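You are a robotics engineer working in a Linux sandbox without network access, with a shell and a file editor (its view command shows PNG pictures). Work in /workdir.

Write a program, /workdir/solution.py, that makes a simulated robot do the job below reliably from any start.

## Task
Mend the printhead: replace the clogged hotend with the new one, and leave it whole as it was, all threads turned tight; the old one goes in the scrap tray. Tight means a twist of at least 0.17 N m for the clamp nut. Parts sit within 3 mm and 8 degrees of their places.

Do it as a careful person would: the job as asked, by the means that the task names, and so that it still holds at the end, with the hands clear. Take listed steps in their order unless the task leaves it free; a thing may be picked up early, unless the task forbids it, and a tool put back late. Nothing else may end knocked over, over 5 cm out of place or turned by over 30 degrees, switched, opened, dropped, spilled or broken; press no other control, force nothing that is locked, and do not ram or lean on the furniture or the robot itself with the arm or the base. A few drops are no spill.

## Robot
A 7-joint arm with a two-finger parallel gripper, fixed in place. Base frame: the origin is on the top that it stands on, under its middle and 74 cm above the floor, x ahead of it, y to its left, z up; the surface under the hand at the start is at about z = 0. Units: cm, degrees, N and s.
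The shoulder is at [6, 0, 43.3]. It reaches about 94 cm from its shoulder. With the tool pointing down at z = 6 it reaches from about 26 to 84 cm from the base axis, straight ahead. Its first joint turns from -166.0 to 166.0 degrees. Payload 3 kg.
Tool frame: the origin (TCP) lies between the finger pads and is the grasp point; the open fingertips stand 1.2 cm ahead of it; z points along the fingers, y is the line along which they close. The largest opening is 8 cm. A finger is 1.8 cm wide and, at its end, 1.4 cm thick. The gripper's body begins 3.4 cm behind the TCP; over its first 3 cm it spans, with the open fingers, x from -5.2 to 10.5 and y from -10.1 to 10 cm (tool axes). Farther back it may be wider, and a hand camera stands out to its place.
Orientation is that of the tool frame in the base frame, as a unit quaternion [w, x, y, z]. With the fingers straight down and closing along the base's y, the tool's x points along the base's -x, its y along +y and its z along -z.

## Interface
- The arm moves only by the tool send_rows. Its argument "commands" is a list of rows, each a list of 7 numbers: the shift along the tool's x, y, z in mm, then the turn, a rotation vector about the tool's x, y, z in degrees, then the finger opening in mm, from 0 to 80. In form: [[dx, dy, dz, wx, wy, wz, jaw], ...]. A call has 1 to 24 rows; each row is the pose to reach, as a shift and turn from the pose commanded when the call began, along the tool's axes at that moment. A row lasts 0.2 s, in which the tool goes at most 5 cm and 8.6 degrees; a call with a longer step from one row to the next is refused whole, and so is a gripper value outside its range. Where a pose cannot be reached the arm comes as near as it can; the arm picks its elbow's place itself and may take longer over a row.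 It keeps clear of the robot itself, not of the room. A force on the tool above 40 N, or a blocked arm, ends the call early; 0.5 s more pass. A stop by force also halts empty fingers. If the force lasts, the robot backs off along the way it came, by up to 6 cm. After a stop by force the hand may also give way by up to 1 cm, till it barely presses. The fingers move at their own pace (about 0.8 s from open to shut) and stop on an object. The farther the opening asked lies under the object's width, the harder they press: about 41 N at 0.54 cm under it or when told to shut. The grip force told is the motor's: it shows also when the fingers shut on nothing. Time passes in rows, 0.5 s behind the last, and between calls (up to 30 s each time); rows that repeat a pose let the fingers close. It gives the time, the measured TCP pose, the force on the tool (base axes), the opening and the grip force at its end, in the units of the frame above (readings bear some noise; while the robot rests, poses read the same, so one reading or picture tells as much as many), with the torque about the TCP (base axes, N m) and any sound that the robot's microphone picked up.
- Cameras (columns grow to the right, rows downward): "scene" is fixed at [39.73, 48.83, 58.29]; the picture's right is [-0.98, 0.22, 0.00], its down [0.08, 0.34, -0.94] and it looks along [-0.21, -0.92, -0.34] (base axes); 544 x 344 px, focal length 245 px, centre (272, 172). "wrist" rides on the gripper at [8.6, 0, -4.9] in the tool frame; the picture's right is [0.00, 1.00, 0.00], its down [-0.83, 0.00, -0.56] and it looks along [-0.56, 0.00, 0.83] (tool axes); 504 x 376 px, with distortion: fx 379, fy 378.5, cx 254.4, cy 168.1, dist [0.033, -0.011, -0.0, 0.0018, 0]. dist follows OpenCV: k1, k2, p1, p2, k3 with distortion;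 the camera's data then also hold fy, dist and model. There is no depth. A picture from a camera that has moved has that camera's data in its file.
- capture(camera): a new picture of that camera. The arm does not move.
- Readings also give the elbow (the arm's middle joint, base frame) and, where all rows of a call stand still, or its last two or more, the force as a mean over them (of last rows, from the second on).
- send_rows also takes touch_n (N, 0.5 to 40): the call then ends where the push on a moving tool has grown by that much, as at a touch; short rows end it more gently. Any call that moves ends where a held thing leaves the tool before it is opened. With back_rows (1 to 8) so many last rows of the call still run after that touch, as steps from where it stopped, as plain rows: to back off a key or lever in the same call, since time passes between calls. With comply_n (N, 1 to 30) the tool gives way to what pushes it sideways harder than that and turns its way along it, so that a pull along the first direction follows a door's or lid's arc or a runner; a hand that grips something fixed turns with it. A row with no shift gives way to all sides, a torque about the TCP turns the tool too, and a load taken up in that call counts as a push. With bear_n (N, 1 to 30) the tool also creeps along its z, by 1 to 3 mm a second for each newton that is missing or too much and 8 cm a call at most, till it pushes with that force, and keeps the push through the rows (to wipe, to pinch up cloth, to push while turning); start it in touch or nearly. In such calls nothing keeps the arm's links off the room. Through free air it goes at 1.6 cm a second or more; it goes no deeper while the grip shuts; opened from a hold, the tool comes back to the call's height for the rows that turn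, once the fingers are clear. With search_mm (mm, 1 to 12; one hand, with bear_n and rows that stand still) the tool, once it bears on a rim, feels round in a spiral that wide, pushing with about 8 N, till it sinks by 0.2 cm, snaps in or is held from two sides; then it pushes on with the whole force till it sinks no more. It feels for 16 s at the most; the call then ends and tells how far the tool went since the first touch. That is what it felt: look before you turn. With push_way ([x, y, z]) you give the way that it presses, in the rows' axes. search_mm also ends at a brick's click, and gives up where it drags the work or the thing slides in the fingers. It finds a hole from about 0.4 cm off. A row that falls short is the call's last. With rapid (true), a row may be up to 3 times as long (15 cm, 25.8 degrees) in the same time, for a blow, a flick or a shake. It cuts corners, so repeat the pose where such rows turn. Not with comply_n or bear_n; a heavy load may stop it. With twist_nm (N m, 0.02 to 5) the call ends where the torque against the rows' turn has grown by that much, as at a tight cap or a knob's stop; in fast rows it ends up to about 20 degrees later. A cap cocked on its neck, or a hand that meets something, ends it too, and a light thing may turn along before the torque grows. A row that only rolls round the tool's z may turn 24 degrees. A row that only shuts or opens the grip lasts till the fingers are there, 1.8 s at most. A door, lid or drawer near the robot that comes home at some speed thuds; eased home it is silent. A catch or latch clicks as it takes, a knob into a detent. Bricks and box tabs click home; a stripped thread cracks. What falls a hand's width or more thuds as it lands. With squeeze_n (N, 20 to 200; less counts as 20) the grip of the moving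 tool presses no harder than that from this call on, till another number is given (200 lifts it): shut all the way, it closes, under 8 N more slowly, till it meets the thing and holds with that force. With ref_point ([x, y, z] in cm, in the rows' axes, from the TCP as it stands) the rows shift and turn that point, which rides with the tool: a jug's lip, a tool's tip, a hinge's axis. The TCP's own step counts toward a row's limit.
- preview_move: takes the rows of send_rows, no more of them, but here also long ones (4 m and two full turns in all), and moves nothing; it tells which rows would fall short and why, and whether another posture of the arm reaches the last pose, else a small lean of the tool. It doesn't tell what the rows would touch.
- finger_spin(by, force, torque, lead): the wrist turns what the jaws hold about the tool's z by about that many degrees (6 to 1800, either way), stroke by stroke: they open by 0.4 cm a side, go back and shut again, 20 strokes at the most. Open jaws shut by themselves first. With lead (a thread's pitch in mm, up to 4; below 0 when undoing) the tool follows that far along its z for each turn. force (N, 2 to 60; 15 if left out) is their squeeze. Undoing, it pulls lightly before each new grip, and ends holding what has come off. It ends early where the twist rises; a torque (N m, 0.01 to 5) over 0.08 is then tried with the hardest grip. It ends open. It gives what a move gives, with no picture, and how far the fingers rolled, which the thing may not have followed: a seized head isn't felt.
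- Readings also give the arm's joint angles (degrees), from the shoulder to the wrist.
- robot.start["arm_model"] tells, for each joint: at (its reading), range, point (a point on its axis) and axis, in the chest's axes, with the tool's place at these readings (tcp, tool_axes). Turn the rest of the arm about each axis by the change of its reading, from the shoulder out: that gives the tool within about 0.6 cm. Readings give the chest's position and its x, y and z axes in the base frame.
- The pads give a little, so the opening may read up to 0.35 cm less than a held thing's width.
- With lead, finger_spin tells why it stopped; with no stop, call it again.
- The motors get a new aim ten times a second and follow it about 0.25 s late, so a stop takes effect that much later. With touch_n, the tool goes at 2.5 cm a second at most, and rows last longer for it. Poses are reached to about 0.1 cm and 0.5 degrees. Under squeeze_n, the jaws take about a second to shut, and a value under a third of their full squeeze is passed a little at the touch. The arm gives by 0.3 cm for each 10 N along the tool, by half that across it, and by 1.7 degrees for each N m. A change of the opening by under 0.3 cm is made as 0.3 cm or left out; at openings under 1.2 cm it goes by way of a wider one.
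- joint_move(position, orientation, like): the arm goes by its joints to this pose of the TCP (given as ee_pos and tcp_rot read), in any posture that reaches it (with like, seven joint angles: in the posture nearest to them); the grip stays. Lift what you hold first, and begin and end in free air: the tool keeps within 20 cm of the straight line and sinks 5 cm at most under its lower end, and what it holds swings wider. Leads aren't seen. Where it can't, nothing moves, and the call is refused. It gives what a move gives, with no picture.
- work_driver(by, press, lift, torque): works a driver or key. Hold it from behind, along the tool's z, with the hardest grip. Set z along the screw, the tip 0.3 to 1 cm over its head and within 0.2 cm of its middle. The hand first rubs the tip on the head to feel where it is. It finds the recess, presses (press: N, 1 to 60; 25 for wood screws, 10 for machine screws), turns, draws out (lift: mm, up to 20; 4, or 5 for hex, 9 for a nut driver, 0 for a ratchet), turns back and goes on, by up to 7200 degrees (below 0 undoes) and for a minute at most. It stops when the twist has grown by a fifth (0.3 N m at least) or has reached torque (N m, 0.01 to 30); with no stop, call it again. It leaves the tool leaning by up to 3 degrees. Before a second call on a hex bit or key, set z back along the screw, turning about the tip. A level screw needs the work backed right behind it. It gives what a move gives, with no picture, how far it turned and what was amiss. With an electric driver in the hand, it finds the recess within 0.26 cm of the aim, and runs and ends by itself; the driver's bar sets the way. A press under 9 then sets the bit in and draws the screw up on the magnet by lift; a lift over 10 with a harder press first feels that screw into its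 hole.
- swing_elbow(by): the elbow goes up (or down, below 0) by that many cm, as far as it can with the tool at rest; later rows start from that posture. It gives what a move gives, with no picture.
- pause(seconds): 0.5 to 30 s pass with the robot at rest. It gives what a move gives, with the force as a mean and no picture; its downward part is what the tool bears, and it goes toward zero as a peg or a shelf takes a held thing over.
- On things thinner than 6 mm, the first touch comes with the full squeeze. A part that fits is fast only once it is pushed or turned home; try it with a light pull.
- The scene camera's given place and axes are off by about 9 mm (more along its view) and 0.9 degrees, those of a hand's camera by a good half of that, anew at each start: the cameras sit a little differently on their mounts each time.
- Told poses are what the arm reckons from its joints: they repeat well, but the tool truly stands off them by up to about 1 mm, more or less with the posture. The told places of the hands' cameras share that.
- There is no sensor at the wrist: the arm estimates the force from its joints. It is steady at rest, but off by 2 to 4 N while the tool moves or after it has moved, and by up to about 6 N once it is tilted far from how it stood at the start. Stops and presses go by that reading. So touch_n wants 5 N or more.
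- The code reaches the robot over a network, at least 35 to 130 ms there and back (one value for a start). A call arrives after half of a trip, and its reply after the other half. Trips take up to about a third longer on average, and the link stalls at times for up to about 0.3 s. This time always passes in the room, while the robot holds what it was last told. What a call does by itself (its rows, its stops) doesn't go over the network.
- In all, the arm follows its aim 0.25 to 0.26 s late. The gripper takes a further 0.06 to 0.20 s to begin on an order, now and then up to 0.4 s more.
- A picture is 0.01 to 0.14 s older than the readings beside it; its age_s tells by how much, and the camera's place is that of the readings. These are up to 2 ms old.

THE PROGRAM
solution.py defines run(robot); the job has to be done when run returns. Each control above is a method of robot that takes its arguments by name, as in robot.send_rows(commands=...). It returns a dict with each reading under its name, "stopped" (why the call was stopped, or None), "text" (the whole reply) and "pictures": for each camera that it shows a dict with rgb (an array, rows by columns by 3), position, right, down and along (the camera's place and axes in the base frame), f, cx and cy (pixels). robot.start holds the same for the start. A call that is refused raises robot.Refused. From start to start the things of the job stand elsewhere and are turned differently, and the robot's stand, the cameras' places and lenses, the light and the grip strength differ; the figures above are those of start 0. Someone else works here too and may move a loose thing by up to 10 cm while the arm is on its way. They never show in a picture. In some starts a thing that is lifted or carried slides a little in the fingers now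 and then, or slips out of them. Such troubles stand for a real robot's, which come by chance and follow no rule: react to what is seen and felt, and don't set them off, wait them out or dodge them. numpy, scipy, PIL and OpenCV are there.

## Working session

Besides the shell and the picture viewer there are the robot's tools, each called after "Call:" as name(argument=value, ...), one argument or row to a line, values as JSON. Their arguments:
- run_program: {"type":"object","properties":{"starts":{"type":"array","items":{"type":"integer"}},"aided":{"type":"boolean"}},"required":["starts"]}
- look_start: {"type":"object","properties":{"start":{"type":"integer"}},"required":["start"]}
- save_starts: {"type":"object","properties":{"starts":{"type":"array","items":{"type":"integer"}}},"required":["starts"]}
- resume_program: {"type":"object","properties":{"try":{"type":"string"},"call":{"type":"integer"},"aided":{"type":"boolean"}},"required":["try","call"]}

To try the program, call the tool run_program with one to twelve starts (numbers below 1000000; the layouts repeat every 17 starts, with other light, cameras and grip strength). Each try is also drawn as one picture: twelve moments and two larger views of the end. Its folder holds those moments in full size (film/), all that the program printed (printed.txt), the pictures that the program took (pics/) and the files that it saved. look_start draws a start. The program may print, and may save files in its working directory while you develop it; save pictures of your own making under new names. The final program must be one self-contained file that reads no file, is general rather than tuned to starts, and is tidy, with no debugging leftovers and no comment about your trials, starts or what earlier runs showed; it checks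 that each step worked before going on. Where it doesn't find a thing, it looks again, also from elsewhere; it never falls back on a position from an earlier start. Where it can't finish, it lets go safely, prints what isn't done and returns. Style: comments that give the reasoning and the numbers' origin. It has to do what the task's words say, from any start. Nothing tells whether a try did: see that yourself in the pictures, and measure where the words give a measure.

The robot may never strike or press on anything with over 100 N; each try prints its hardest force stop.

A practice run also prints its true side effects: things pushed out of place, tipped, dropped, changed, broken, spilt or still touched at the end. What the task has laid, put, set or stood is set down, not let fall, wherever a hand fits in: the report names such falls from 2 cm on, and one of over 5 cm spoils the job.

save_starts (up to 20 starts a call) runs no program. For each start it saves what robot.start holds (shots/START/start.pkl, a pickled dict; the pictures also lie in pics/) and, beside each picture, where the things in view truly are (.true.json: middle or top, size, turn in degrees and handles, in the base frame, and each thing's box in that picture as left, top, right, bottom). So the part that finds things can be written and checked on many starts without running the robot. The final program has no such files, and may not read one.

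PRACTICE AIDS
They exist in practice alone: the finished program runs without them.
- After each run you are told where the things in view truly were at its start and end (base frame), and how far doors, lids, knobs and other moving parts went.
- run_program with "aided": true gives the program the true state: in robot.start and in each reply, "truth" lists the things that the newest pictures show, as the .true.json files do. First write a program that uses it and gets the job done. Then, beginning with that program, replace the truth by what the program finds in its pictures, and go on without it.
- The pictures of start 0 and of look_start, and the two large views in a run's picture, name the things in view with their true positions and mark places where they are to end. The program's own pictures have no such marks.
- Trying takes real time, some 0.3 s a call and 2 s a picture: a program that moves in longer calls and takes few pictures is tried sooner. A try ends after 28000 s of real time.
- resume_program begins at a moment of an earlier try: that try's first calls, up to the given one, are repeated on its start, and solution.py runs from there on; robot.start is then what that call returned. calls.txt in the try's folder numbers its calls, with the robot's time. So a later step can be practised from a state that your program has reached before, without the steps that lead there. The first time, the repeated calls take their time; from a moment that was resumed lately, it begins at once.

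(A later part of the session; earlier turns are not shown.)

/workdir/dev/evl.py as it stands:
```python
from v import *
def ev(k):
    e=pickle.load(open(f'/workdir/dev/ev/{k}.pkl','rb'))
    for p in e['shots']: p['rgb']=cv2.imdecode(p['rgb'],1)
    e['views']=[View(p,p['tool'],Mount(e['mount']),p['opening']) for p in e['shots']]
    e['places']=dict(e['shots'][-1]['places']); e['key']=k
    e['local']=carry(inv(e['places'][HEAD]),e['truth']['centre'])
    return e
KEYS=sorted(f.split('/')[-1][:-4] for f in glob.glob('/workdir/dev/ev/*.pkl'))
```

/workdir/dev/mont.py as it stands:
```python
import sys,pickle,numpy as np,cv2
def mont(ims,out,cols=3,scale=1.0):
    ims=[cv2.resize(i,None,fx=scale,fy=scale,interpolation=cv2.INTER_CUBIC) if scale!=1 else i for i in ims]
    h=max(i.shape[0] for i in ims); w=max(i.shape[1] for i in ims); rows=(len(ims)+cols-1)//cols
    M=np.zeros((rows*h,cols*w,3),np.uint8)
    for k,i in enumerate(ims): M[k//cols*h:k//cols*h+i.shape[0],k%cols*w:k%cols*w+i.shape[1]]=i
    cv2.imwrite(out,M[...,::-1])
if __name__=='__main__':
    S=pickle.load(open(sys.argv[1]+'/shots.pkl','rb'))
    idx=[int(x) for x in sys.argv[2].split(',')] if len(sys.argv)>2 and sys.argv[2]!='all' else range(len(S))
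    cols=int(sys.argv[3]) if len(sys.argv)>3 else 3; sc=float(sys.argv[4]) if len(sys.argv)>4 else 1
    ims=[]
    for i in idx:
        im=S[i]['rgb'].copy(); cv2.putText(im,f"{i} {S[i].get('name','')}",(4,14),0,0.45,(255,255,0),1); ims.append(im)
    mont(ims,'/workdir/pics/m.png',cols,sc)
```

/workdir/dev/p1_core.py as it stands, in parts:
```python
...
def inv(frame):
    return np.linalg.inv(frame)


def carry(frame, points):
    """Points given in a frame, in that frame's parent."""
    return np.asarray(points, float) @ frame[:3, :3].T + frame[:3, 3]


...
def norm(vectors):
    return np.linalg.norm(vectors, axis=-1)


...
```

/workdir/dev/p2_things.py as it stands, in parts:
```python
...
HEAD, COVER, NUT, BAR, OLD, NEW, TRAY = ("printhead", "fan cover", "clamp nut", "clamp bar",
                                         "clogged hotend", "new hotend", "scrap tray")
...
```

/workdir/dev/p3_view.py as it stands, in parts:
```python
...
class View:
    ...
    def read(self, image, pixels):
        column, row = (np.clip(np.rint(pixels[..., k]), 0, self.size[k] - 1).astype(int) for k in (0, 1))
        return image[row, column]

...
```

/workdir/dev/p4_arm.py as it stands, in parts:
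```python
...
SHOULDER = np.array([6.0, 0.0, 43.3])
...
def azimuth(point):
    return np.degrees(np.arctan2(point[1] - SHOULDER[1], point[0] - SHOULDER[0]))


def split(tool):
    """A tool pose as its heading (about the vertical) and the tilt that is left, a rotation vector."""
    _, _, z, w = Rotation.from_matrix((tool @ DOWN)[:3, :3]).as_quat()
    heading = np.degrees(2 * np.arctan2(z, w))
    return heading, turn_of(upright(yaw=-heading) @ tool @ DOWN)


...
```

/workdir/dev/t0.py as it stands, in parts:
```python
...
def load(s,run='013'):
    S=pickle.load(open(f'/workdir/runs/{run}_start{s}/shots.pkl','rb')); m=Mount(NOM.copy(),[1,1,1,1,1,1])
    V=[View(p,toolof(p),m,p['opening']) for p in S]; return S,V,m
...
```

View /workdir/start0/pics/000_scene.png

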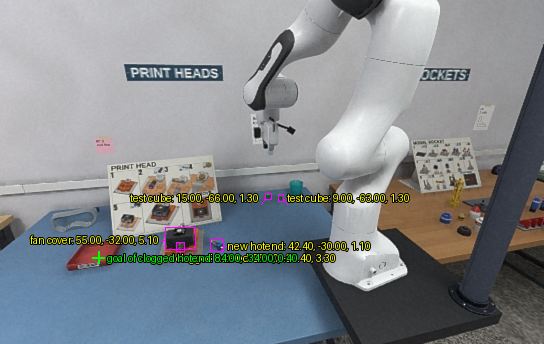

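```bash
cd /workdir; cat runs/029_start111/printed.txt | cut -c1-220; ls runs/029_start111; tail -15 runs/029_start111/calls.txt | cut -c1-200
```

```text
plan ['remove:covf', 'remove:nutc']
survey [47.38  9.25] -134.86 new [ 21.8   4.4   0.  -28.9] tray [ -28.6    2.1    0.  -179.9]
SLIP remove:covf at [-1.1 -6.  11.2] 
 INSPECT #14 c45 fan cover True 2 0.64 [  2.9 -12.1   3. ] [ 0.   1.  -0.1] ok
 GRIP #14 c50 fan cover True 4.89 lean [ 8. 24. -0.] [3.7  1.8  2.44] 7.0
  PREVIEW 1 park (row 1: joint 6 at its end (1 is at the shoulder); short by 0.8 cm and
 DOWN remove:covf #14 c57 -0.87
 INSPECT #17 c65 fan cover True 3 0.68 [ -8.1 -20.    4.6] [ 1. -0.  0.] ok
 GRIP #17 c71 fan cover True 5.61 lean [-0. 24.  0.] [3.4 0.  3.7] 7.4
 INSPECT #20 c84 fan cover True 3 0.73 [ -6. -20.   3.] [0. 0. 1.] ok
SLIP remove:nutc at [ 8.6 -0.2  4. ] 
 INSPECT #26 c109 clamp nut True 16 0.56 [12.3  3.6  0.7] [-0.  0.  1.] TRUE [12.5  3.5  0.7] tilt 180 vs 0
 INSPECT #29 c116 clamp nut True 2 0.73 [12.4  3.5  0.5] [-0.1 -0.1  1. ] TRUE [12.5  3.5  0.7] tilt 180 vs 9
 GRIP #29 c121 clamp nut True 2.4 lean [ 2. -0. -0.] [0.   0.   0.89] 4.0
 DOWN remove:nutc #29 c127 -0.19
 INSPECT #32 c135 clamp nut True 3 0.51 [12.1  2.   0.6] [-0. -0. -1.] 
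  PREVIEW 1 pick_up:nutc (row 8: joint 6 at its end (1 is at the shoulder); short by 1.5 cm and
  REACH remove:nutc/pick_up:nutc/inspect:nutc/go [54.29, -0.53, 31.76] [-123.7, -23.2, 119.1, 117.2, -162.9, -32.6, -93.1] ['out of reach, approached as far as the arm can: row 19 (row 19: joint 5, 6 at its end (1 is at 
  REACH remove:nutc/pick_up:nutc/inspect:nutc/go [54.57, -0.81, 32.01] [-125.9, -22.4, 120.8, 116.7, -163.1, -32.8, -97.2] ['out of reach, approached as far as the arm can: row 1 (row 1: joint 5, 6 at its end (1 is at th
  REACH remove:nutc/pick_up:nutc/inspect:nutc/go [54.54, -0.78, 32.06] [-125.6, -22.4, 120.6, 116.7, -163.1, -32.8, -97.0] ['out of reach, approached as far as the arm can: row 1 (row 1: joint 5, 6 at its end (1 is at th
  REACH remove:nutc/pick_up:nutc/inspect:nutc/go [52.14, -0.73, 31.19] [-125.5, -19.7, 120.8, 120.5, -163.6, -32.8, -53.3] ['out of reach, approached as far as the arm can: row 9 (row 9: joint 5, 6 at its end (1 is at th
  REACH remove:nutc/pick_up:nutc/inspect:nutc/go [51.54, -4.92, 29.88] [-128.7, -23.1, 119.7, 120.6, -164.0, -32.4, 12.0] ['out of reach, approached as far as the arm can: row 12 (row 12: joint 5, 6 at its end (1 is at t
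  REACH remove:nutc/pick_up:nutc/inspect:nutc/go [55.56, -8.67, 28.95] [-143.6, -27.9, 130.0, 112.0, -163.4, -32.9, 29.6] ['out of reach, approached as far as the arm can: row 5 (row 5: joint 5, 6 at its end (1 is at the
  REACH remove:nutc/pick_up:nutc/inspect:nutc/go [55.54, -8.65, 29.19] [-143.4, -27.3, 129.7, 112.3, -163.3, -32.6, 29.4] ['out of reach, approached as far as the arm can: row 1 (row 1: joint 5, 6 at its end (1 is at the
  REACH remove:nutc/pick_up:nutc/inspect:nutc/go [55.54, -8.68, 29.31] [-143.2, -27.3, 129.5, 112.3, -163.4, -32.8, 29.5] ['out of reach, approached as far as the arm can: row 1 (row 1: joint 5, 6 at its end (1 is at the
  REACH remove:nutc/pick_up:nutc/inspect:nutc/go [55.41, -8.59, 30.3] [-141.2, -26.1, 127.6, 112.8, -164.2, -33.0, 30.1] ['out of reach, approached as far as the arm can: row 1 (row 1: joint 5, 6 at its end (1 is at the 
  REACH remove:nutc/pick_up:nutc/inspect:nutc/go [55.39, -8.61, 30.54] [-141.3, -25.3, 127.7, 113.2, -164.2, -32.6, 29.5] ['out of reach, approached as far as the arm can: row 1 (row 1: joint 5, 6 at its end (1 is at the
  REACH remove:nutc/pick_up:nutc/inspect:nutc/go [55.38, -8.6, 30.64] [-141.2, -25.3, 127.6, 113.2, -164.3, -32.7, 29.5] ['out of reach, approached as far as the arm can: row 1 (row 1: joint 5, 6 at its end (1 is at the 
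 INSPECT #35 c157 clamp nut True 3 0.66 [11.9  2.7  1.9] [ 1.   0.  -0.1] 
  PREVIEW 1 pick_up:nutc (row 8: joint 1, 7 at its end (1 is at the shoulder); short by 2.7 cm 
 GRIP #35 c168 clamp nut False 1.44 lean [  0. -48.   0.] [0.   0.   0.89] 4.0
 INSPECT #38 c181 clamp nut True 3 0.49 [12.1  2.1  0.6] [-0.1 -0.1 -1. ] ok
 GRIP #38 c187 clamp nut False 0.0 lean [-0. 30. -0.] [0.   0.   0.15] 2.2
 INSPECT #41 c199 clamp nut True 3 0.51 [11.5  2.7  0.6] [-0.1 -0.  -1. ] 
 GRIP #41 c205 clamp nut False 0.0 lean [-3. 30. -0.] [0.   0.   0.15] 2.2
 INSPECT #44 c217 clamp nut True 3 0.49 [11.   3.9  0.6] [-0.  0. -1.] 
 INSPECT #47 c234 clamp nut True 3 0.54 [11.   3.9  0.6] [-0. -0. -1.] 
  PREVIEW 1 pick_up:nutc (row 11: the arm would meet the robot's body; short by 4.0 cm and 0.0 
 GRIP #47 c241 clamp nut True 1.47 lean [-0. 18. -0.] [0.   0.   0.15] 2.2
 DOWN remove:nutc #47 c246 -0.99
 INSPECT #50 c255 clamp nut False 3 0.29 [ 12.  -12.1   1.6] [-1.   0.  -0.2] TRUE [ 11.7 -12.2   1.2] tilt 90 vs 104
 INSPECT #56 c273 clamp nut False 2 0.27 [ 11.6 -12.3   1.2] [ 1.   0.  -0.1] ok
 INSPECT #61 c284 clamp nut False 3 0.27 [ 11.6 -12.3   1.2] [ 1.   0.  -0.1] ok
  STOP remove:nutc/park/inspect:nutc/go c300 [62.81, -30.79, 32.73] [-0.1, 1.5, 0.7] stopped in row 20: the force on the tool passed its limit at
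Stopped, because the arm was stopped on its way (stopped in row 20: the force on the tool passed its limit at 92 N (the readings are from after the stop); the commanded pose is now the measured one). Not done: take out t
twist [138.3 164.3]
calls.txt
film
film.png
others.pkl
pics
printed.txt
shots.pkl
solution.py
292 999.7 s send_rows
293 1004.4 s joint_move
294 1008.4 s send_rows
295 1008.5 s capture
296 1014.0 s send_rows
297 1014.0 s capture
298 1019.5 s send_rows
299 1020.4 s send_rows
300 1020.5 s capture
301 1025.5 s send_rows
302 1027.7 s send_rows
303 1027.7 s capture
304 1034.5 s send_rows
305 1035.2 s send_rows
306 1036.2 s send_rows
```

```bash
cd /workdir; cat runs/029_start109/printed.txt | cut -c1-220; echo; cat runs/029_start107/printed.txt | cut -c1-220; echo; cat runs/029_start101/printed.txt | cut -c1-220;  grep -h survey runs/029_*/printed.txt | cut -c1-200; cat dev/v.py
```

```text
plan ['install:hotn', 'install:nutc']
survey [58.05 19.77] -134.76 new [15.6 -4.6  0.  13.3] tray [ -28.7    2.2    0.  -179.8]
SLIP install:hotn at [ 6.6 -2.2  7.5] 
 INSPECT #32 c126 new hotend True 2 0.58 [10.7 -3.2  1.1] [0. 0. 1.] ok
 GRIP #34 c135 new hotend True 2.06 lean [ 0.  0. -0.] [0.  0.4 1.1] 3.8
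SLIP install:nutc at [ 6.3  1.6 27.2] thud
 INSPECT #54 c211 clamp nut True 2 0.69 [7.  1.7 1.2] [-0.1  0.   1. ] ok
 GRIP #54 c217 clamp nut True 2.41 lean [1. 0. 0.] [0.   0.   0.89] 4.0
 INSPECT #57 c231 clamp nut True 3 0.69 [12.1  0.1  0.7] [-0.  0.  1.] ok
The new hotend is in, the clamp is tight, the cover is on and the old hotend lies in the tray.
twist [116.7  72.6]

plan ['install:covf', 'install:hotn']
survey [54.52 16.23] -135.25 new [ 15.9   2.    0.  -25.3] tray [ -28.8    2.1    0.  -179.7]
SLIP install:hotn at [12.5  2.2  4.4] 
 INSPECT #32 c126 new hotend True 2 0.59 [11.5  3.5  1.1] [-0.  0.  1.] ok
 there #39 c151 clamp bar False [0.0] [-14.   -0.    0.    0.3]
 there #40 c153 clamp bar False [0.0] [-14.   -0.    0.    0.3]
 FIND #40 c153 clamp bar True [0.0, 0.53, 0.53] [-13.1   6.1   0.   -4.9]
 there #42 c158 clamp bar True [0.39] [-13.1   6.2   0.   -5. ]
 GRIP #42 c161 clamp bar True 6.6 lean [ 0.  0. -0.] [0.  0.  0.5] 7.4
SLIP install:covf at [ -0.6 -16.3   6.4] 
 INSPECT #64 c252 fan cover True 2 0.75 [ -1.5 -16.7   3. ] [-0.  0.  1.] ok
The new hotend is in, the clamp is tight, the cover is on and the old hotend lies in the tray.
twist [75.8 66.8]

plan ['remove:covf', 'install:hotn']
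survey [61.44 16.34] -134.58 new [ 13.4  -3.6   0.  -24.2] tray [ -28.6    2.2    0.  -179.9]
SLIP remove:covf at [  0.1 -20.1   6.5] 
 INSPECT #14 c44 fan cover True 2 0.7 [  0.3 -20.1   3. ] [-0.  0.  1.] ok
 there #29 c119 scrap tray False [0.0] [ -28.9    2.2    0.  -179.9]
 FIND #29 c119 scrap tray False [0.89, 0.0, 0.0] 
 FIND #30 c122 scrap tray True [0.0, 0.85, 0.85] [ -28.8    2.2    0.  -179.9]
 there #31 c125 scrap tray False [0.0] [ -28.8    2.2    0.  -179.9]
 FIND #31 c125 scrap tray False [0.85, 0.0, 0.0] 
 FIND #32 c128 scrap tray True [0.0, 0.85, 0.85] [-28.8   2.2   0.  180. ]
 there #33 c131 scrap tray False [0.0] [-28.8   2.2   0.  180. ]
 FIND #33 c131 scrap tray False [0.85, 0.0, 0.0] 
 FIND #34 c134 scrap tray True [0.0, 0.84, 0.84] [ -28.8    2.2    0.  -179.9]
 there #35 c137 scrap tray False [0.0] [ -28.8    2.2    0.  -179.9]
 FIND #35 c137 scrap tray False [0.84, 0.0, 0.0] 
 FIND #36 c140 scrap tray True [0.0, 0.85, 0.85] [ -28.8    2.1    0.  -180. ]
 there #37 c143 scrap tray False [0.0] [ -28.8    2.1    0.  -180. ]
 FIND #37 c143 scrap tray False [0.85, 0.0, 0.0] 
 FIND #38 c146 scrap tray True [0.0, 0.84, 0.85] [ -28.8    2.2    0.  -179.9]
 there #39 c149 scrap tray False [0.0] [ -28.8    2.2    0.  -179.9]
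 FIND #39 c149 scrap tray False [0.85, 0.0, 0.0] 
 FIND #40 c152 scrap tray True [0.0, 0.85, 0.85] [ -28.8    2.2    0.  -179.9]
Stopped, because the scrap tray can't be made out for sure. Not done: take out the clogged hotend; put in the new hotend; put in the clamp bar; put in the clamp nut; put in the fan cover.
twist [56.7 60. ]
survey [ 39.98 -27.01] 179.88 new [ 17.6  -4.1   0.  -14.1] tray [-28.7   2.    0.  179.9]
survey [61.44 16.34] -134.58 new [ 13.4  -3.6   0.  -24.2] tray [ -28.6    2.2    0.  -179.9]
survey [ 55.   -32.02] -179.67 new [12.6 -2.   0.  37.8] tray [-28.8   2.2   0.    0.2]
survey [22.05 49.9 ] -90.06 new [ 13.6  -0.8   0.  -24.7] tray [ -28.7    2.1    0.  -179.6]
survey [40.32 37.47] -135.02 new [14.9 -6.3  0.  17.6] tray [ -29.     2.1    0.  -179.6]
survey [61.4  16.36] -134.79 new [12.5 -3.6  0.  27.2] tray [ -28.6    2.2    0.  -179.8]
survey [27.03 49.98] -89.96 new [13.2 -5.3  0.  31.2] tray [ -28.9    2.2    0.  -179.8]
survey [54.52 16.23] -135.25 new [ 15.9   2.    0.  -25.3] tray [ -28.8    2.1    0.  -179.7]
survey [54.42 16.25] -135.08 new [19.6 -4.8  0.  17.8] tray [ -28.8    2.1    0.  -179.9]
survey [58.05 19.77] -134.76 new [15.6 -4.6  0.  13.3] tray [ -28.7    2.2    0.  -179.8]
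survey [ 50.02 -21.98] -179.84 new [ 21.7   8.9   0.  -24.8] tray [-28.7   2.2   0.    0.3]
survey [47.38  9.25] -134.86 new [ 21.8   4.4   0.  -28.9] tray [ -28.6    2.1    0.  -179.9]
"""v.py run idx,list [cols] [scale] [raw]: pictures of a dev run with the believed places drawn in"""
import pickle,glob,time,sys
for f in sorted(glob.glob('/workdir/dev/p[1-7]_*.py')): exec(open(f).read())
from mont import mont
np.set_printoptions(precision=2,suppress=True,linewidth=200)
def loadrun(r):
    S=pickle.load(open(f'/workdir/runs/{r}/shots.pkl','rb'))
    for p in S: p['rgb']=cv2.imdecode(p['rgb'],1)
    return S
def viewof(S,i): return View(S[i],S[i]['tool'],Mount(S[-1]['mount']),S[i]['opening'])
def overlay(p,v,items,sc=1.5):
    im=cv2.resize(p['rgb'],None,fx=sc,fy=sc,interpolation=cv2.INTER_CUBIC)
    for k,(sh,T) in enumerate(items):
        i=v.edges_of(sh,T,items[:k]+items[k+1:])
        for u in v.project(carry(T,sh.points[i]))[0]: cv2.circle(im,tuple(np.round(((u+.5)*sc-.5)*4).astype(int)),2,(0,255,0),-1,cv2.LINE_AA,2)
    return im
def pz(T): return np.r_[T[:3, 3] * 10, turn_of(T)].round(1)
if __name__=='__main__':
    ims=[]; sc=float(sys.argv[3]) if len(sys.argv)>3 else 1
    for spec in sys.argv[1].split('+'):
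        r,idx=spec.split(':'); S=loadrun(r)
        for i in map(int,idx.split(',')):
            p=S[i]; items=[] if len(sys.argv)>4 or not p['places'] else [(SHAPES[n],T) for n,T in p['places'].items()]
            im=overlay(p,viewof(S,i),items,sc); cv2.putText(im,f"{r[-2:]} #{i} {p['name']}",(4,14),0,0.45,(255,255,0),1); ims.append(im)
    mont(ims,'/workdir/pics/m.png',int(sys.argv[2]) if len(sys.argv)>2 else 3)
```

```bash
cd /workdir/dev; cat > j.py <<'E'
import sys
exec(open('v.py').read().split("if __name__")[0])
S=pickle.load(open(f'/workdir/runs/{sys.argv[1]}/shots.pkl','rb'))
a,b=map(int,sys.argv[2].split(':'))
for i,p in list(enumerate(S))[a:b]:
    T=p['tool']; L=carry(inv(p['places'][HEAD]),T[:3,3]) if p['places'] else T[:3,3]
    print(i,p['name'][-22:].ljust(22),'r %.0f'%norm((T[:3,3]-SHOULDER)[:2]),L.round(0),'az %.0f'%azimuth(T[:3,3]),np.round(p['joints']).astype(int))
E
python3 j.py 029_start111 0:42; python3 j.py 029_start109 44:56; cat bm.py; ls ev | grep -i nut | wc -l
```

```text
0 survey                 r 34 [39.  7. 38.] az 12 [ 12 -34   0 160   0  54   0]
1 survey                 r 34 [35. 18. 38.] az 32 [ 10 -37  23 159  16  57  64]
2 survey                 r 43 [47. 10. 20.] az 14 [ -6   8  18 151  -6  22  63]
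3 survey                 r 44 [50.  9. 14.] az 11 [-16  22  22 145 -32  16 -11]
4 survey                 r 45 [51.  7. 20.] az 8 [ -49   19   52  145  -33   28 -103]
5 survey                 r 45 [51.  7. 38.] az 9 [ -51  -24   58  140   25   56 -146]
6 survey                 r 39 [43. 12. 38.] az 18 [-50 -53  63 147  48  72 -65]
7 emove:covf/seated:covf r 44 [-2. -0. 14.] az 14 [-93 -48 118 140  76  43 -81]
8 ove:covf/close_on:covf r 42 [0. 0. 6.] az 13 [-102  -56  130  136   90   40  -90]
9 f/recover/inspect:covf r 38 [ -0. -11.  24.] az 27 [ 28  -7  -1 160   0  27  62]
10 f/recover/inspect:covf r 36 [ 4. -6. 24.] az 18 [ 30 -10 -13 163  -6  26 -24]
11 f/recover/inspect:covf r 42 [-0. -1. 24.] az 14 [  34    0  -20  152    0   28 -111]
12 f/recover/inspect:covf r 34 [  3. -12.  15.] az 27 [ 53  10 -19 164  24   7  19]
13 f/recover/inspect:covf r 35 [  3. -12.  15.] az 27 [ 32   9  -4 164   4   6 -46]
14 f/recover/inspect:covf r 35 [  3. -12.  15.] az 27 [  14    9   10  164  -10    7 -116]
15 covf/park/inspect:covf r 44 [ -8. -20.  18.] az 42 [ 65  14 -20 148  15  18  91]
16 covf/park/inspect:covf r 44 [ -8. -20.  18.] az 42 [ 50  13  -8 149   6  19  17]
17 covf/park/inspect:covf r 44 [ -8. -20.  18.] az 41 [ 34  13   7 149  -5  18 -56]
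18 covf/park/inspect:covf r 42 [ -6. -20.  16.] az 42 [ 60  14 -15 152  14  15  66]
19 covf/park/inspect:covf r 41 [ -6. -20.  16.] az 41 [ 41  14   1 153  -1  14  -3]
20 covf/park/inspect:covf r 42 [ -6. -20.  16.] az 41 [ 24  15  14 152 -13  14 -75]
21 emove:nutc/seated:nutc r 42 [ 1.  1. 14.] az 11 [ 15  18  -3 150   5  12 -38]
22 ove:nutc/close_on:nutc r 41 [3. 1. 7.] az 9 [ 10  32   0 148   6   1 -40]
23 /unscrew/close_on:nutc r 41 [3. 1. 8.] az 9 [ -33   37   30  141  -74   18 -191]
24 c/recover/inspect:nutc r 34 [ 9. -2. 24.] az 8 [-35 -18  50 166  28  29  -2]
25 c/recover/inspect:nutc r 34 [13.  2. 28.] az -2 [-24 -22  25 166  16  36 -83]
26 c/recover/inspect:nutc r 39 [ 7.  5. 27.] az 1 [ -13  -10   15  157    5   32 -152]
27 c/recover/inspect:nutc r 35 [12.  4. 13.] az -3 [-32  17  18 158 -47   7  92]
28 c/recover/inspect:nutc r 35 [12.  4. 28.] az -3 [-32 -21  33 163  19  36 -37]
29 c/recover/inspect:nutc r 35 [12.  4. 27.] az -3 [ -20  -17   18  164   10   32 -110]
30 nutc/park/inspect:nutc r 34 [12.  2. 14.] az -1 [-40  17  26 160 -54   9  74]
31 nutc/park/inspect:nutc r 34 [12.  2. 14.] az -2 [-56  20  39 158 -65  14   1]
32 nutc/park/inspect:nutc r 35 [12.  2. 25.] az -2 [-117   39  105  162  -57   46  -88]
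33 k_up:nutc/inspect:nutc r 50 [ 7. 18. 18.] az -10 [-147  -40  130  117 -136  -24    5]
34 k_up:nutc/inspect:nutc r 50 [ 7. 18. 29.] az -10 [-143  -27  130  112 -163  -33   30]
35 k_up:nutc/inspect:nutc r 50 [ 7. 18. 31.] az -10 [-141  -25  128  113 -164  -33   30]
36 k_up:nutc/inspect:nutc r 35 [12.  2. 15.] az -2 [ -1  10  -1 164   1   7  57]
37 k_up:nutc/inspect:nutc r 35 [12.  3. 15.] az -2 [-18  10  10 164 -20   7  -8]
38 k_up:nutc/inspect:nutc r 35 [12.  3. 15.] az -3 [-38  12  27 161 -35   9 -78]
39 k_up:nutc/inspect:nutc r 34 [12.  2. 14.] az -1 [  0  13   0 164   2   3  32]
40 k_up:nutc/inspect:nutc r 34 [13.  2. 14.] az -2 [-16  13   7 163 -28   4 -26]
41 k_up:nutc/inspect:nutc r 35 [12.  2. 14.] az -2 [-36  16  22 160 -48   8 -92]
44 sert:barc/line_up:barc r 56 [-0.  1.  8.] az 20 [ 32  41 -10 119  18  21 -38]
45 stall:barc/seated:barc r 58 [-2.  1. 14.] az 21 [ 32  34 -11 119  13  28 -33]
46 ck_up:nutc/locate:nutc r 34 [26.  1. 14.] az 2 [ 18  14  -8 163  31   4 -66]
47 tall:nutc/pick_up:nutc r 34 [26.  0.  5.] az 2 [ -3  36  12 155  34 -12 -71]
48 _up:nutc/close_on:nutc r 34 [26.  0.  2.] az 2 [ -4  43  12 152  32 -16 -71]
49 c/recover/inspect:nutc r 48 [ 7. -3. 25.] az 21 [ 54   7 -32 142   7  33  51]
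50 c/recover/inspect:nutc r 46 [11.  2. 28.] az 13 [ 44   0 -31 144   0  36 -32]
51 c/recover/inspect:nutc r 53 [ 7.  7. 27.] az 11 [  38   11  -27  132    8   38 -120]
52 c/recover/inspect:nutc r 50 [ 7.  2. 14.] az 16 [ 46  30 -26 134  34  23   2]
53 c/recover/inspect:nutc r 50 [ 7.  2. 25.] az 16 [ 38   9 -22 137   6  34 -59]
54 c/recover/inspect:nutc r 50 [ 7.  2. 25.] az 16 [  32    9  -16  137    5   34 -137]
55 nutc/park/inspect:nutc r 45 [12. -0. 14.] az 15 [ 60  28 -37 142  50  22  39]
"""bm.py [pattern...]: runs make_out + enter on the saved events"""
import os; os.environ['OMP_NUM_THREADS']=os.environ['OPENBLAS_NUM_THREADS']='1'
from evl import *
import fnmatch, multiprocessing as mp
cv2.setNumThreads(1)
def one(k,verbose=False):
    e=ev(k); n=e['name']; j=Job.__new__(Job); j.bench=Bench(e['places'][HEAD]); j.bench.places=e['places']; t=time.time()
    was=e['places'][n]; tr=e['truth']
    if e['wide']: spot,rad=np.r_[was[:2,3],2],16
    else:
        spot,rad=middle_of(n,was),3
        if norm((spot-tr['centre'])[:2])>5: spot=np.array(tr['centre'])+(0.7,0.7,0)
    m,P=j.make_out(n,e['views'],spot,rad)
    j.enter(n,P,e['views']); P=j.places[n]
    err=norm(middle_of(n,P)-tr['centre']); sl=slant(P); dy=wrap(yaw_of(P)-tr['yaw'])
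    ok=err<(0.45 if e['wide'] else 0.3) and (n in (OLD,NEW) or abs(sl-tr['tilt'])<10 or (n==BAR and abs(180-sl-tr['tilt'])<10))
    if n==COVER and (tr['tilt']<10 or tr['tilt']>170) and abs(dy)>20: ok=False
    return k,n,e['wide'],ok,m,err,sl,tr['tilt'],dy,e['local'],time.time()-t,P
if __name__=='__main__':
    ks=[k for k in KEYS if not sys.argv[1:] or any(fnmatch.fnmatch(k,p) for p in sys.argv[1:])]
    with mp.Pool(2) as p: R=p.map(one,ks,1)
    pickle.dump(R,open('/tmp/bm.pkl','wb'))
    for k,n,w,ok,m,err,sl,tt,dy,l,t,P in R:
        if not ok or m<0.8*PARTS[n].sure or len(R)<15: print(k,n,'wide'*int(w),'OK' if ok else 'BAD',f'm {m:.2f} err {err:.2f} tilt {sl:.0f}/{tt} dy {dy:.0f}',l.round(1),f'{t:.0f}s')
    print(sum(r[3] for r in R),len(R),'mean time',np.mean([r[10] for r in R]))
0
```

```bash
cd /workdir/dev; cat > oth.py <<'E'
import sys
exec(open('v.py').read().split("if __name__")[0])
ims=[]
for r in sys.argv[1:]:
    S=pickle.load(open(f'/workdir/runs/{r}/shots.pkl','rb')); H=[p for p in S if p['places']][0]['places'][HEAD]
    O=pickle.load(open(f'/workdir/runs/{r}/others.pkl','rb'))
    x,y=np.meshgrid(np.arange(45,-45,-.2),np.arange(-40,45,.2)); P=carry(H,np.dstack([x,y,0*x]))
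    c=np.clip(P[...,:2]-(H[:2,3]-55),0,109).astype(int); im=cv2.applyColorMap(np.uint8(O[c[...,1],c[...,0]]*8),cv2.COLORMAP_JET)[...,::-1].copy()
    for k in range(0,450,50): im[:,25+k if 25+k<450 else 0]//=2; im[k if k<425 else 0]//=2
    ims.append(im[::-1,::-1].copy())
mont(ims,'/workdir/pics/m.png',3)
E
python3 oth.py 029_start111 029_start109 029_start100
cat > /workdir/solution.py <<'E'
def run(robot):
    print(robot.start['joint angles'], robot.start['ee_pos'], robot.start['elbow'])
    for by in (10, 10):
        r = robot.swing_elbow(by=by)
        print(r['joint angles'], r['ee_pos'], r['tcp_rot'], r['elbow'], r['t'], r['stopped'], r['text'][:200])
E
head -40 /workdir/runs/029_start111/calls.txt
```

```text
1 3.9 s send_rows
2 5.6 s joint_move
3 5.7 s capture
4 11.4 s send_rows
5 11.4 s capture
6 14.6 s send_rows
7 14.6 s capture
8 17.8 s send_rows
9 17.9 s capture
10 21.0 s send_rows
11 21.1 s capture
12 24.3 s send_rows
13 24.3 s capture
14 27.5 s send_rows
15 27.6 s capture
16 43.2 s send_rows
17 43.3 s capture
18 45.6 s send_rows
19 46.6 s send_rows
20 48.7 s send_rows
21 50.4 s send_rows
22 50.4 s capture
23 52.7 s send_rows
24 54.4 s preview_move
25 54.4 s preview_move
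26 56.2 s send_rows
27 57.4 s pause
28 58.9 s send_rows
29 59.6 s send_rows
30 62.0 s send_rows
31 67.6 s send_rows
32 68.5 s send_rows
33 72.5 s joint_move
34 77.5 s send_rows
35 78.8 s send_rows
36 78.8 s capture
37 83.7 s send_rows
38 83.7 s capture
39 88.3 s send_rows
40 88.4 s capture
```

View /workdir/pics/m.png

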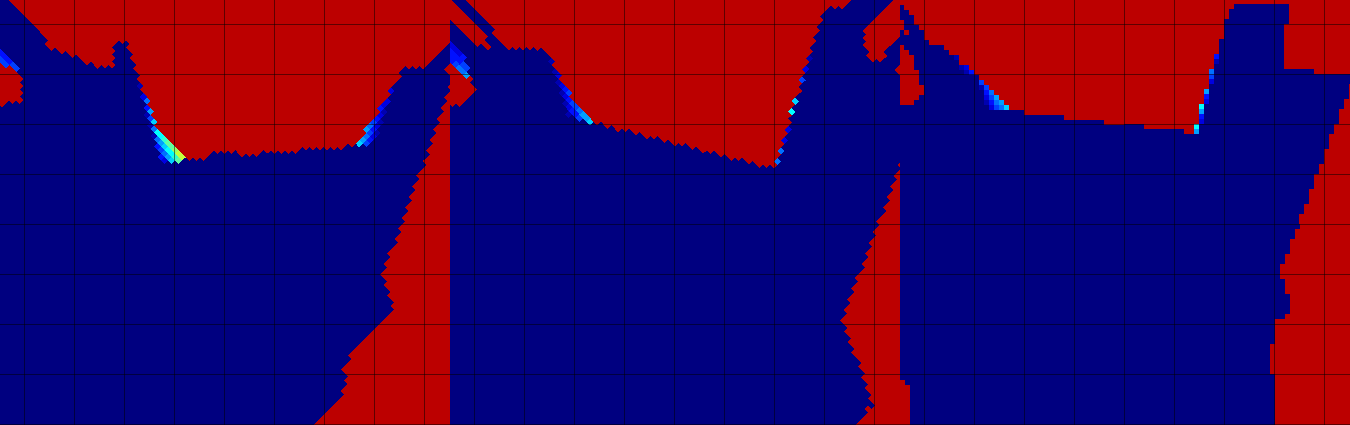

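Call:
resume_program(
  try="029_start111",
  call=13,
)

```text
start 111: the program ran to its end; ended at 27 s after 2 calls; force stops 0; side effects: none; picture: runs/030_start111/film.png
truly, at the start (base frame, cm): new hotend middle [35.0, -9.3, 1.1], turned -163.0 degrees; fan cover middle [47.4, 9.2, 5.1], turned -135.0 degrees; clogged hotend middle [46.2, 10.4, 3.3], turned -135.0 degrees; scrap tray top [69.3, 28.3, 0.4], turned -135.0 degrees; printhead leaflet middle [58.7, -12.8, 13.3], turned -130.0 degrees; test cube middle [43.1, -43.1, 1.3], turned -115.0 degrees
truly, at the end (base frame, cm): new hotend middle [35.0, -9.3, 1.1], turned -163.0 degrees; fan cover middle [47.4, 9.2, 5.1], turned -135.0 degrees; clogged hotend middle [46.2, 10.4, 3.3], turned -135.0 degrees; scrap tray top [69.3, 28.3, 0.4], turned -135.0 degrees; printhead leaflet middle [58.7, -12.8, 13.3], turned -130.0 degrees
[-51.4, -24.1, 57.8, 139.9, 24.7, 55.9, -145.9] [50.71, 6.67, 38.02] [5.91, 11.31, 73.99]
[-34.0, -17.0, 41.6, 140.6, 14.2, 53.1, -137.9] [50.73, 6.68, 38.02] [-0.002, 0.926, -0.379, 0.001] [6.31, 6.4, 75.31] 25.6 None t: 25.6
ee_pos: [50.73, 6.68, 38.02]
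tcp_rot: [-0.002, 0.926, -0.379, 0.001]
contact_force: [-0.1, 0.4, 0.5]
moment: [-0.03, 0.06, -0.09]
opening: 8.01
finger_force: 0.2
joint angles: [-34.0, -17.0, 4
[-10.5, -13.5, 18.7, 140.9, 5.5, 51.9, -131.3] [50.73, 6.67, 38.03] [-0.002, 0.926, -0.379, 0.001] [6.68, 2.62, 75.91] 26.9 None t: 26.9
ee_pos: [50.73, 6.67, 38.03]
tcp_rot: [-0.002, 0.926, -0.379, 0.001]
contact_force: [-0.7, 0.7, 0.9]
moment: [-0.06, 0.15, -0.19]
opening: 8.01
finger_force: 0.1
joint angles: [-10.5, -13.5, 1
```

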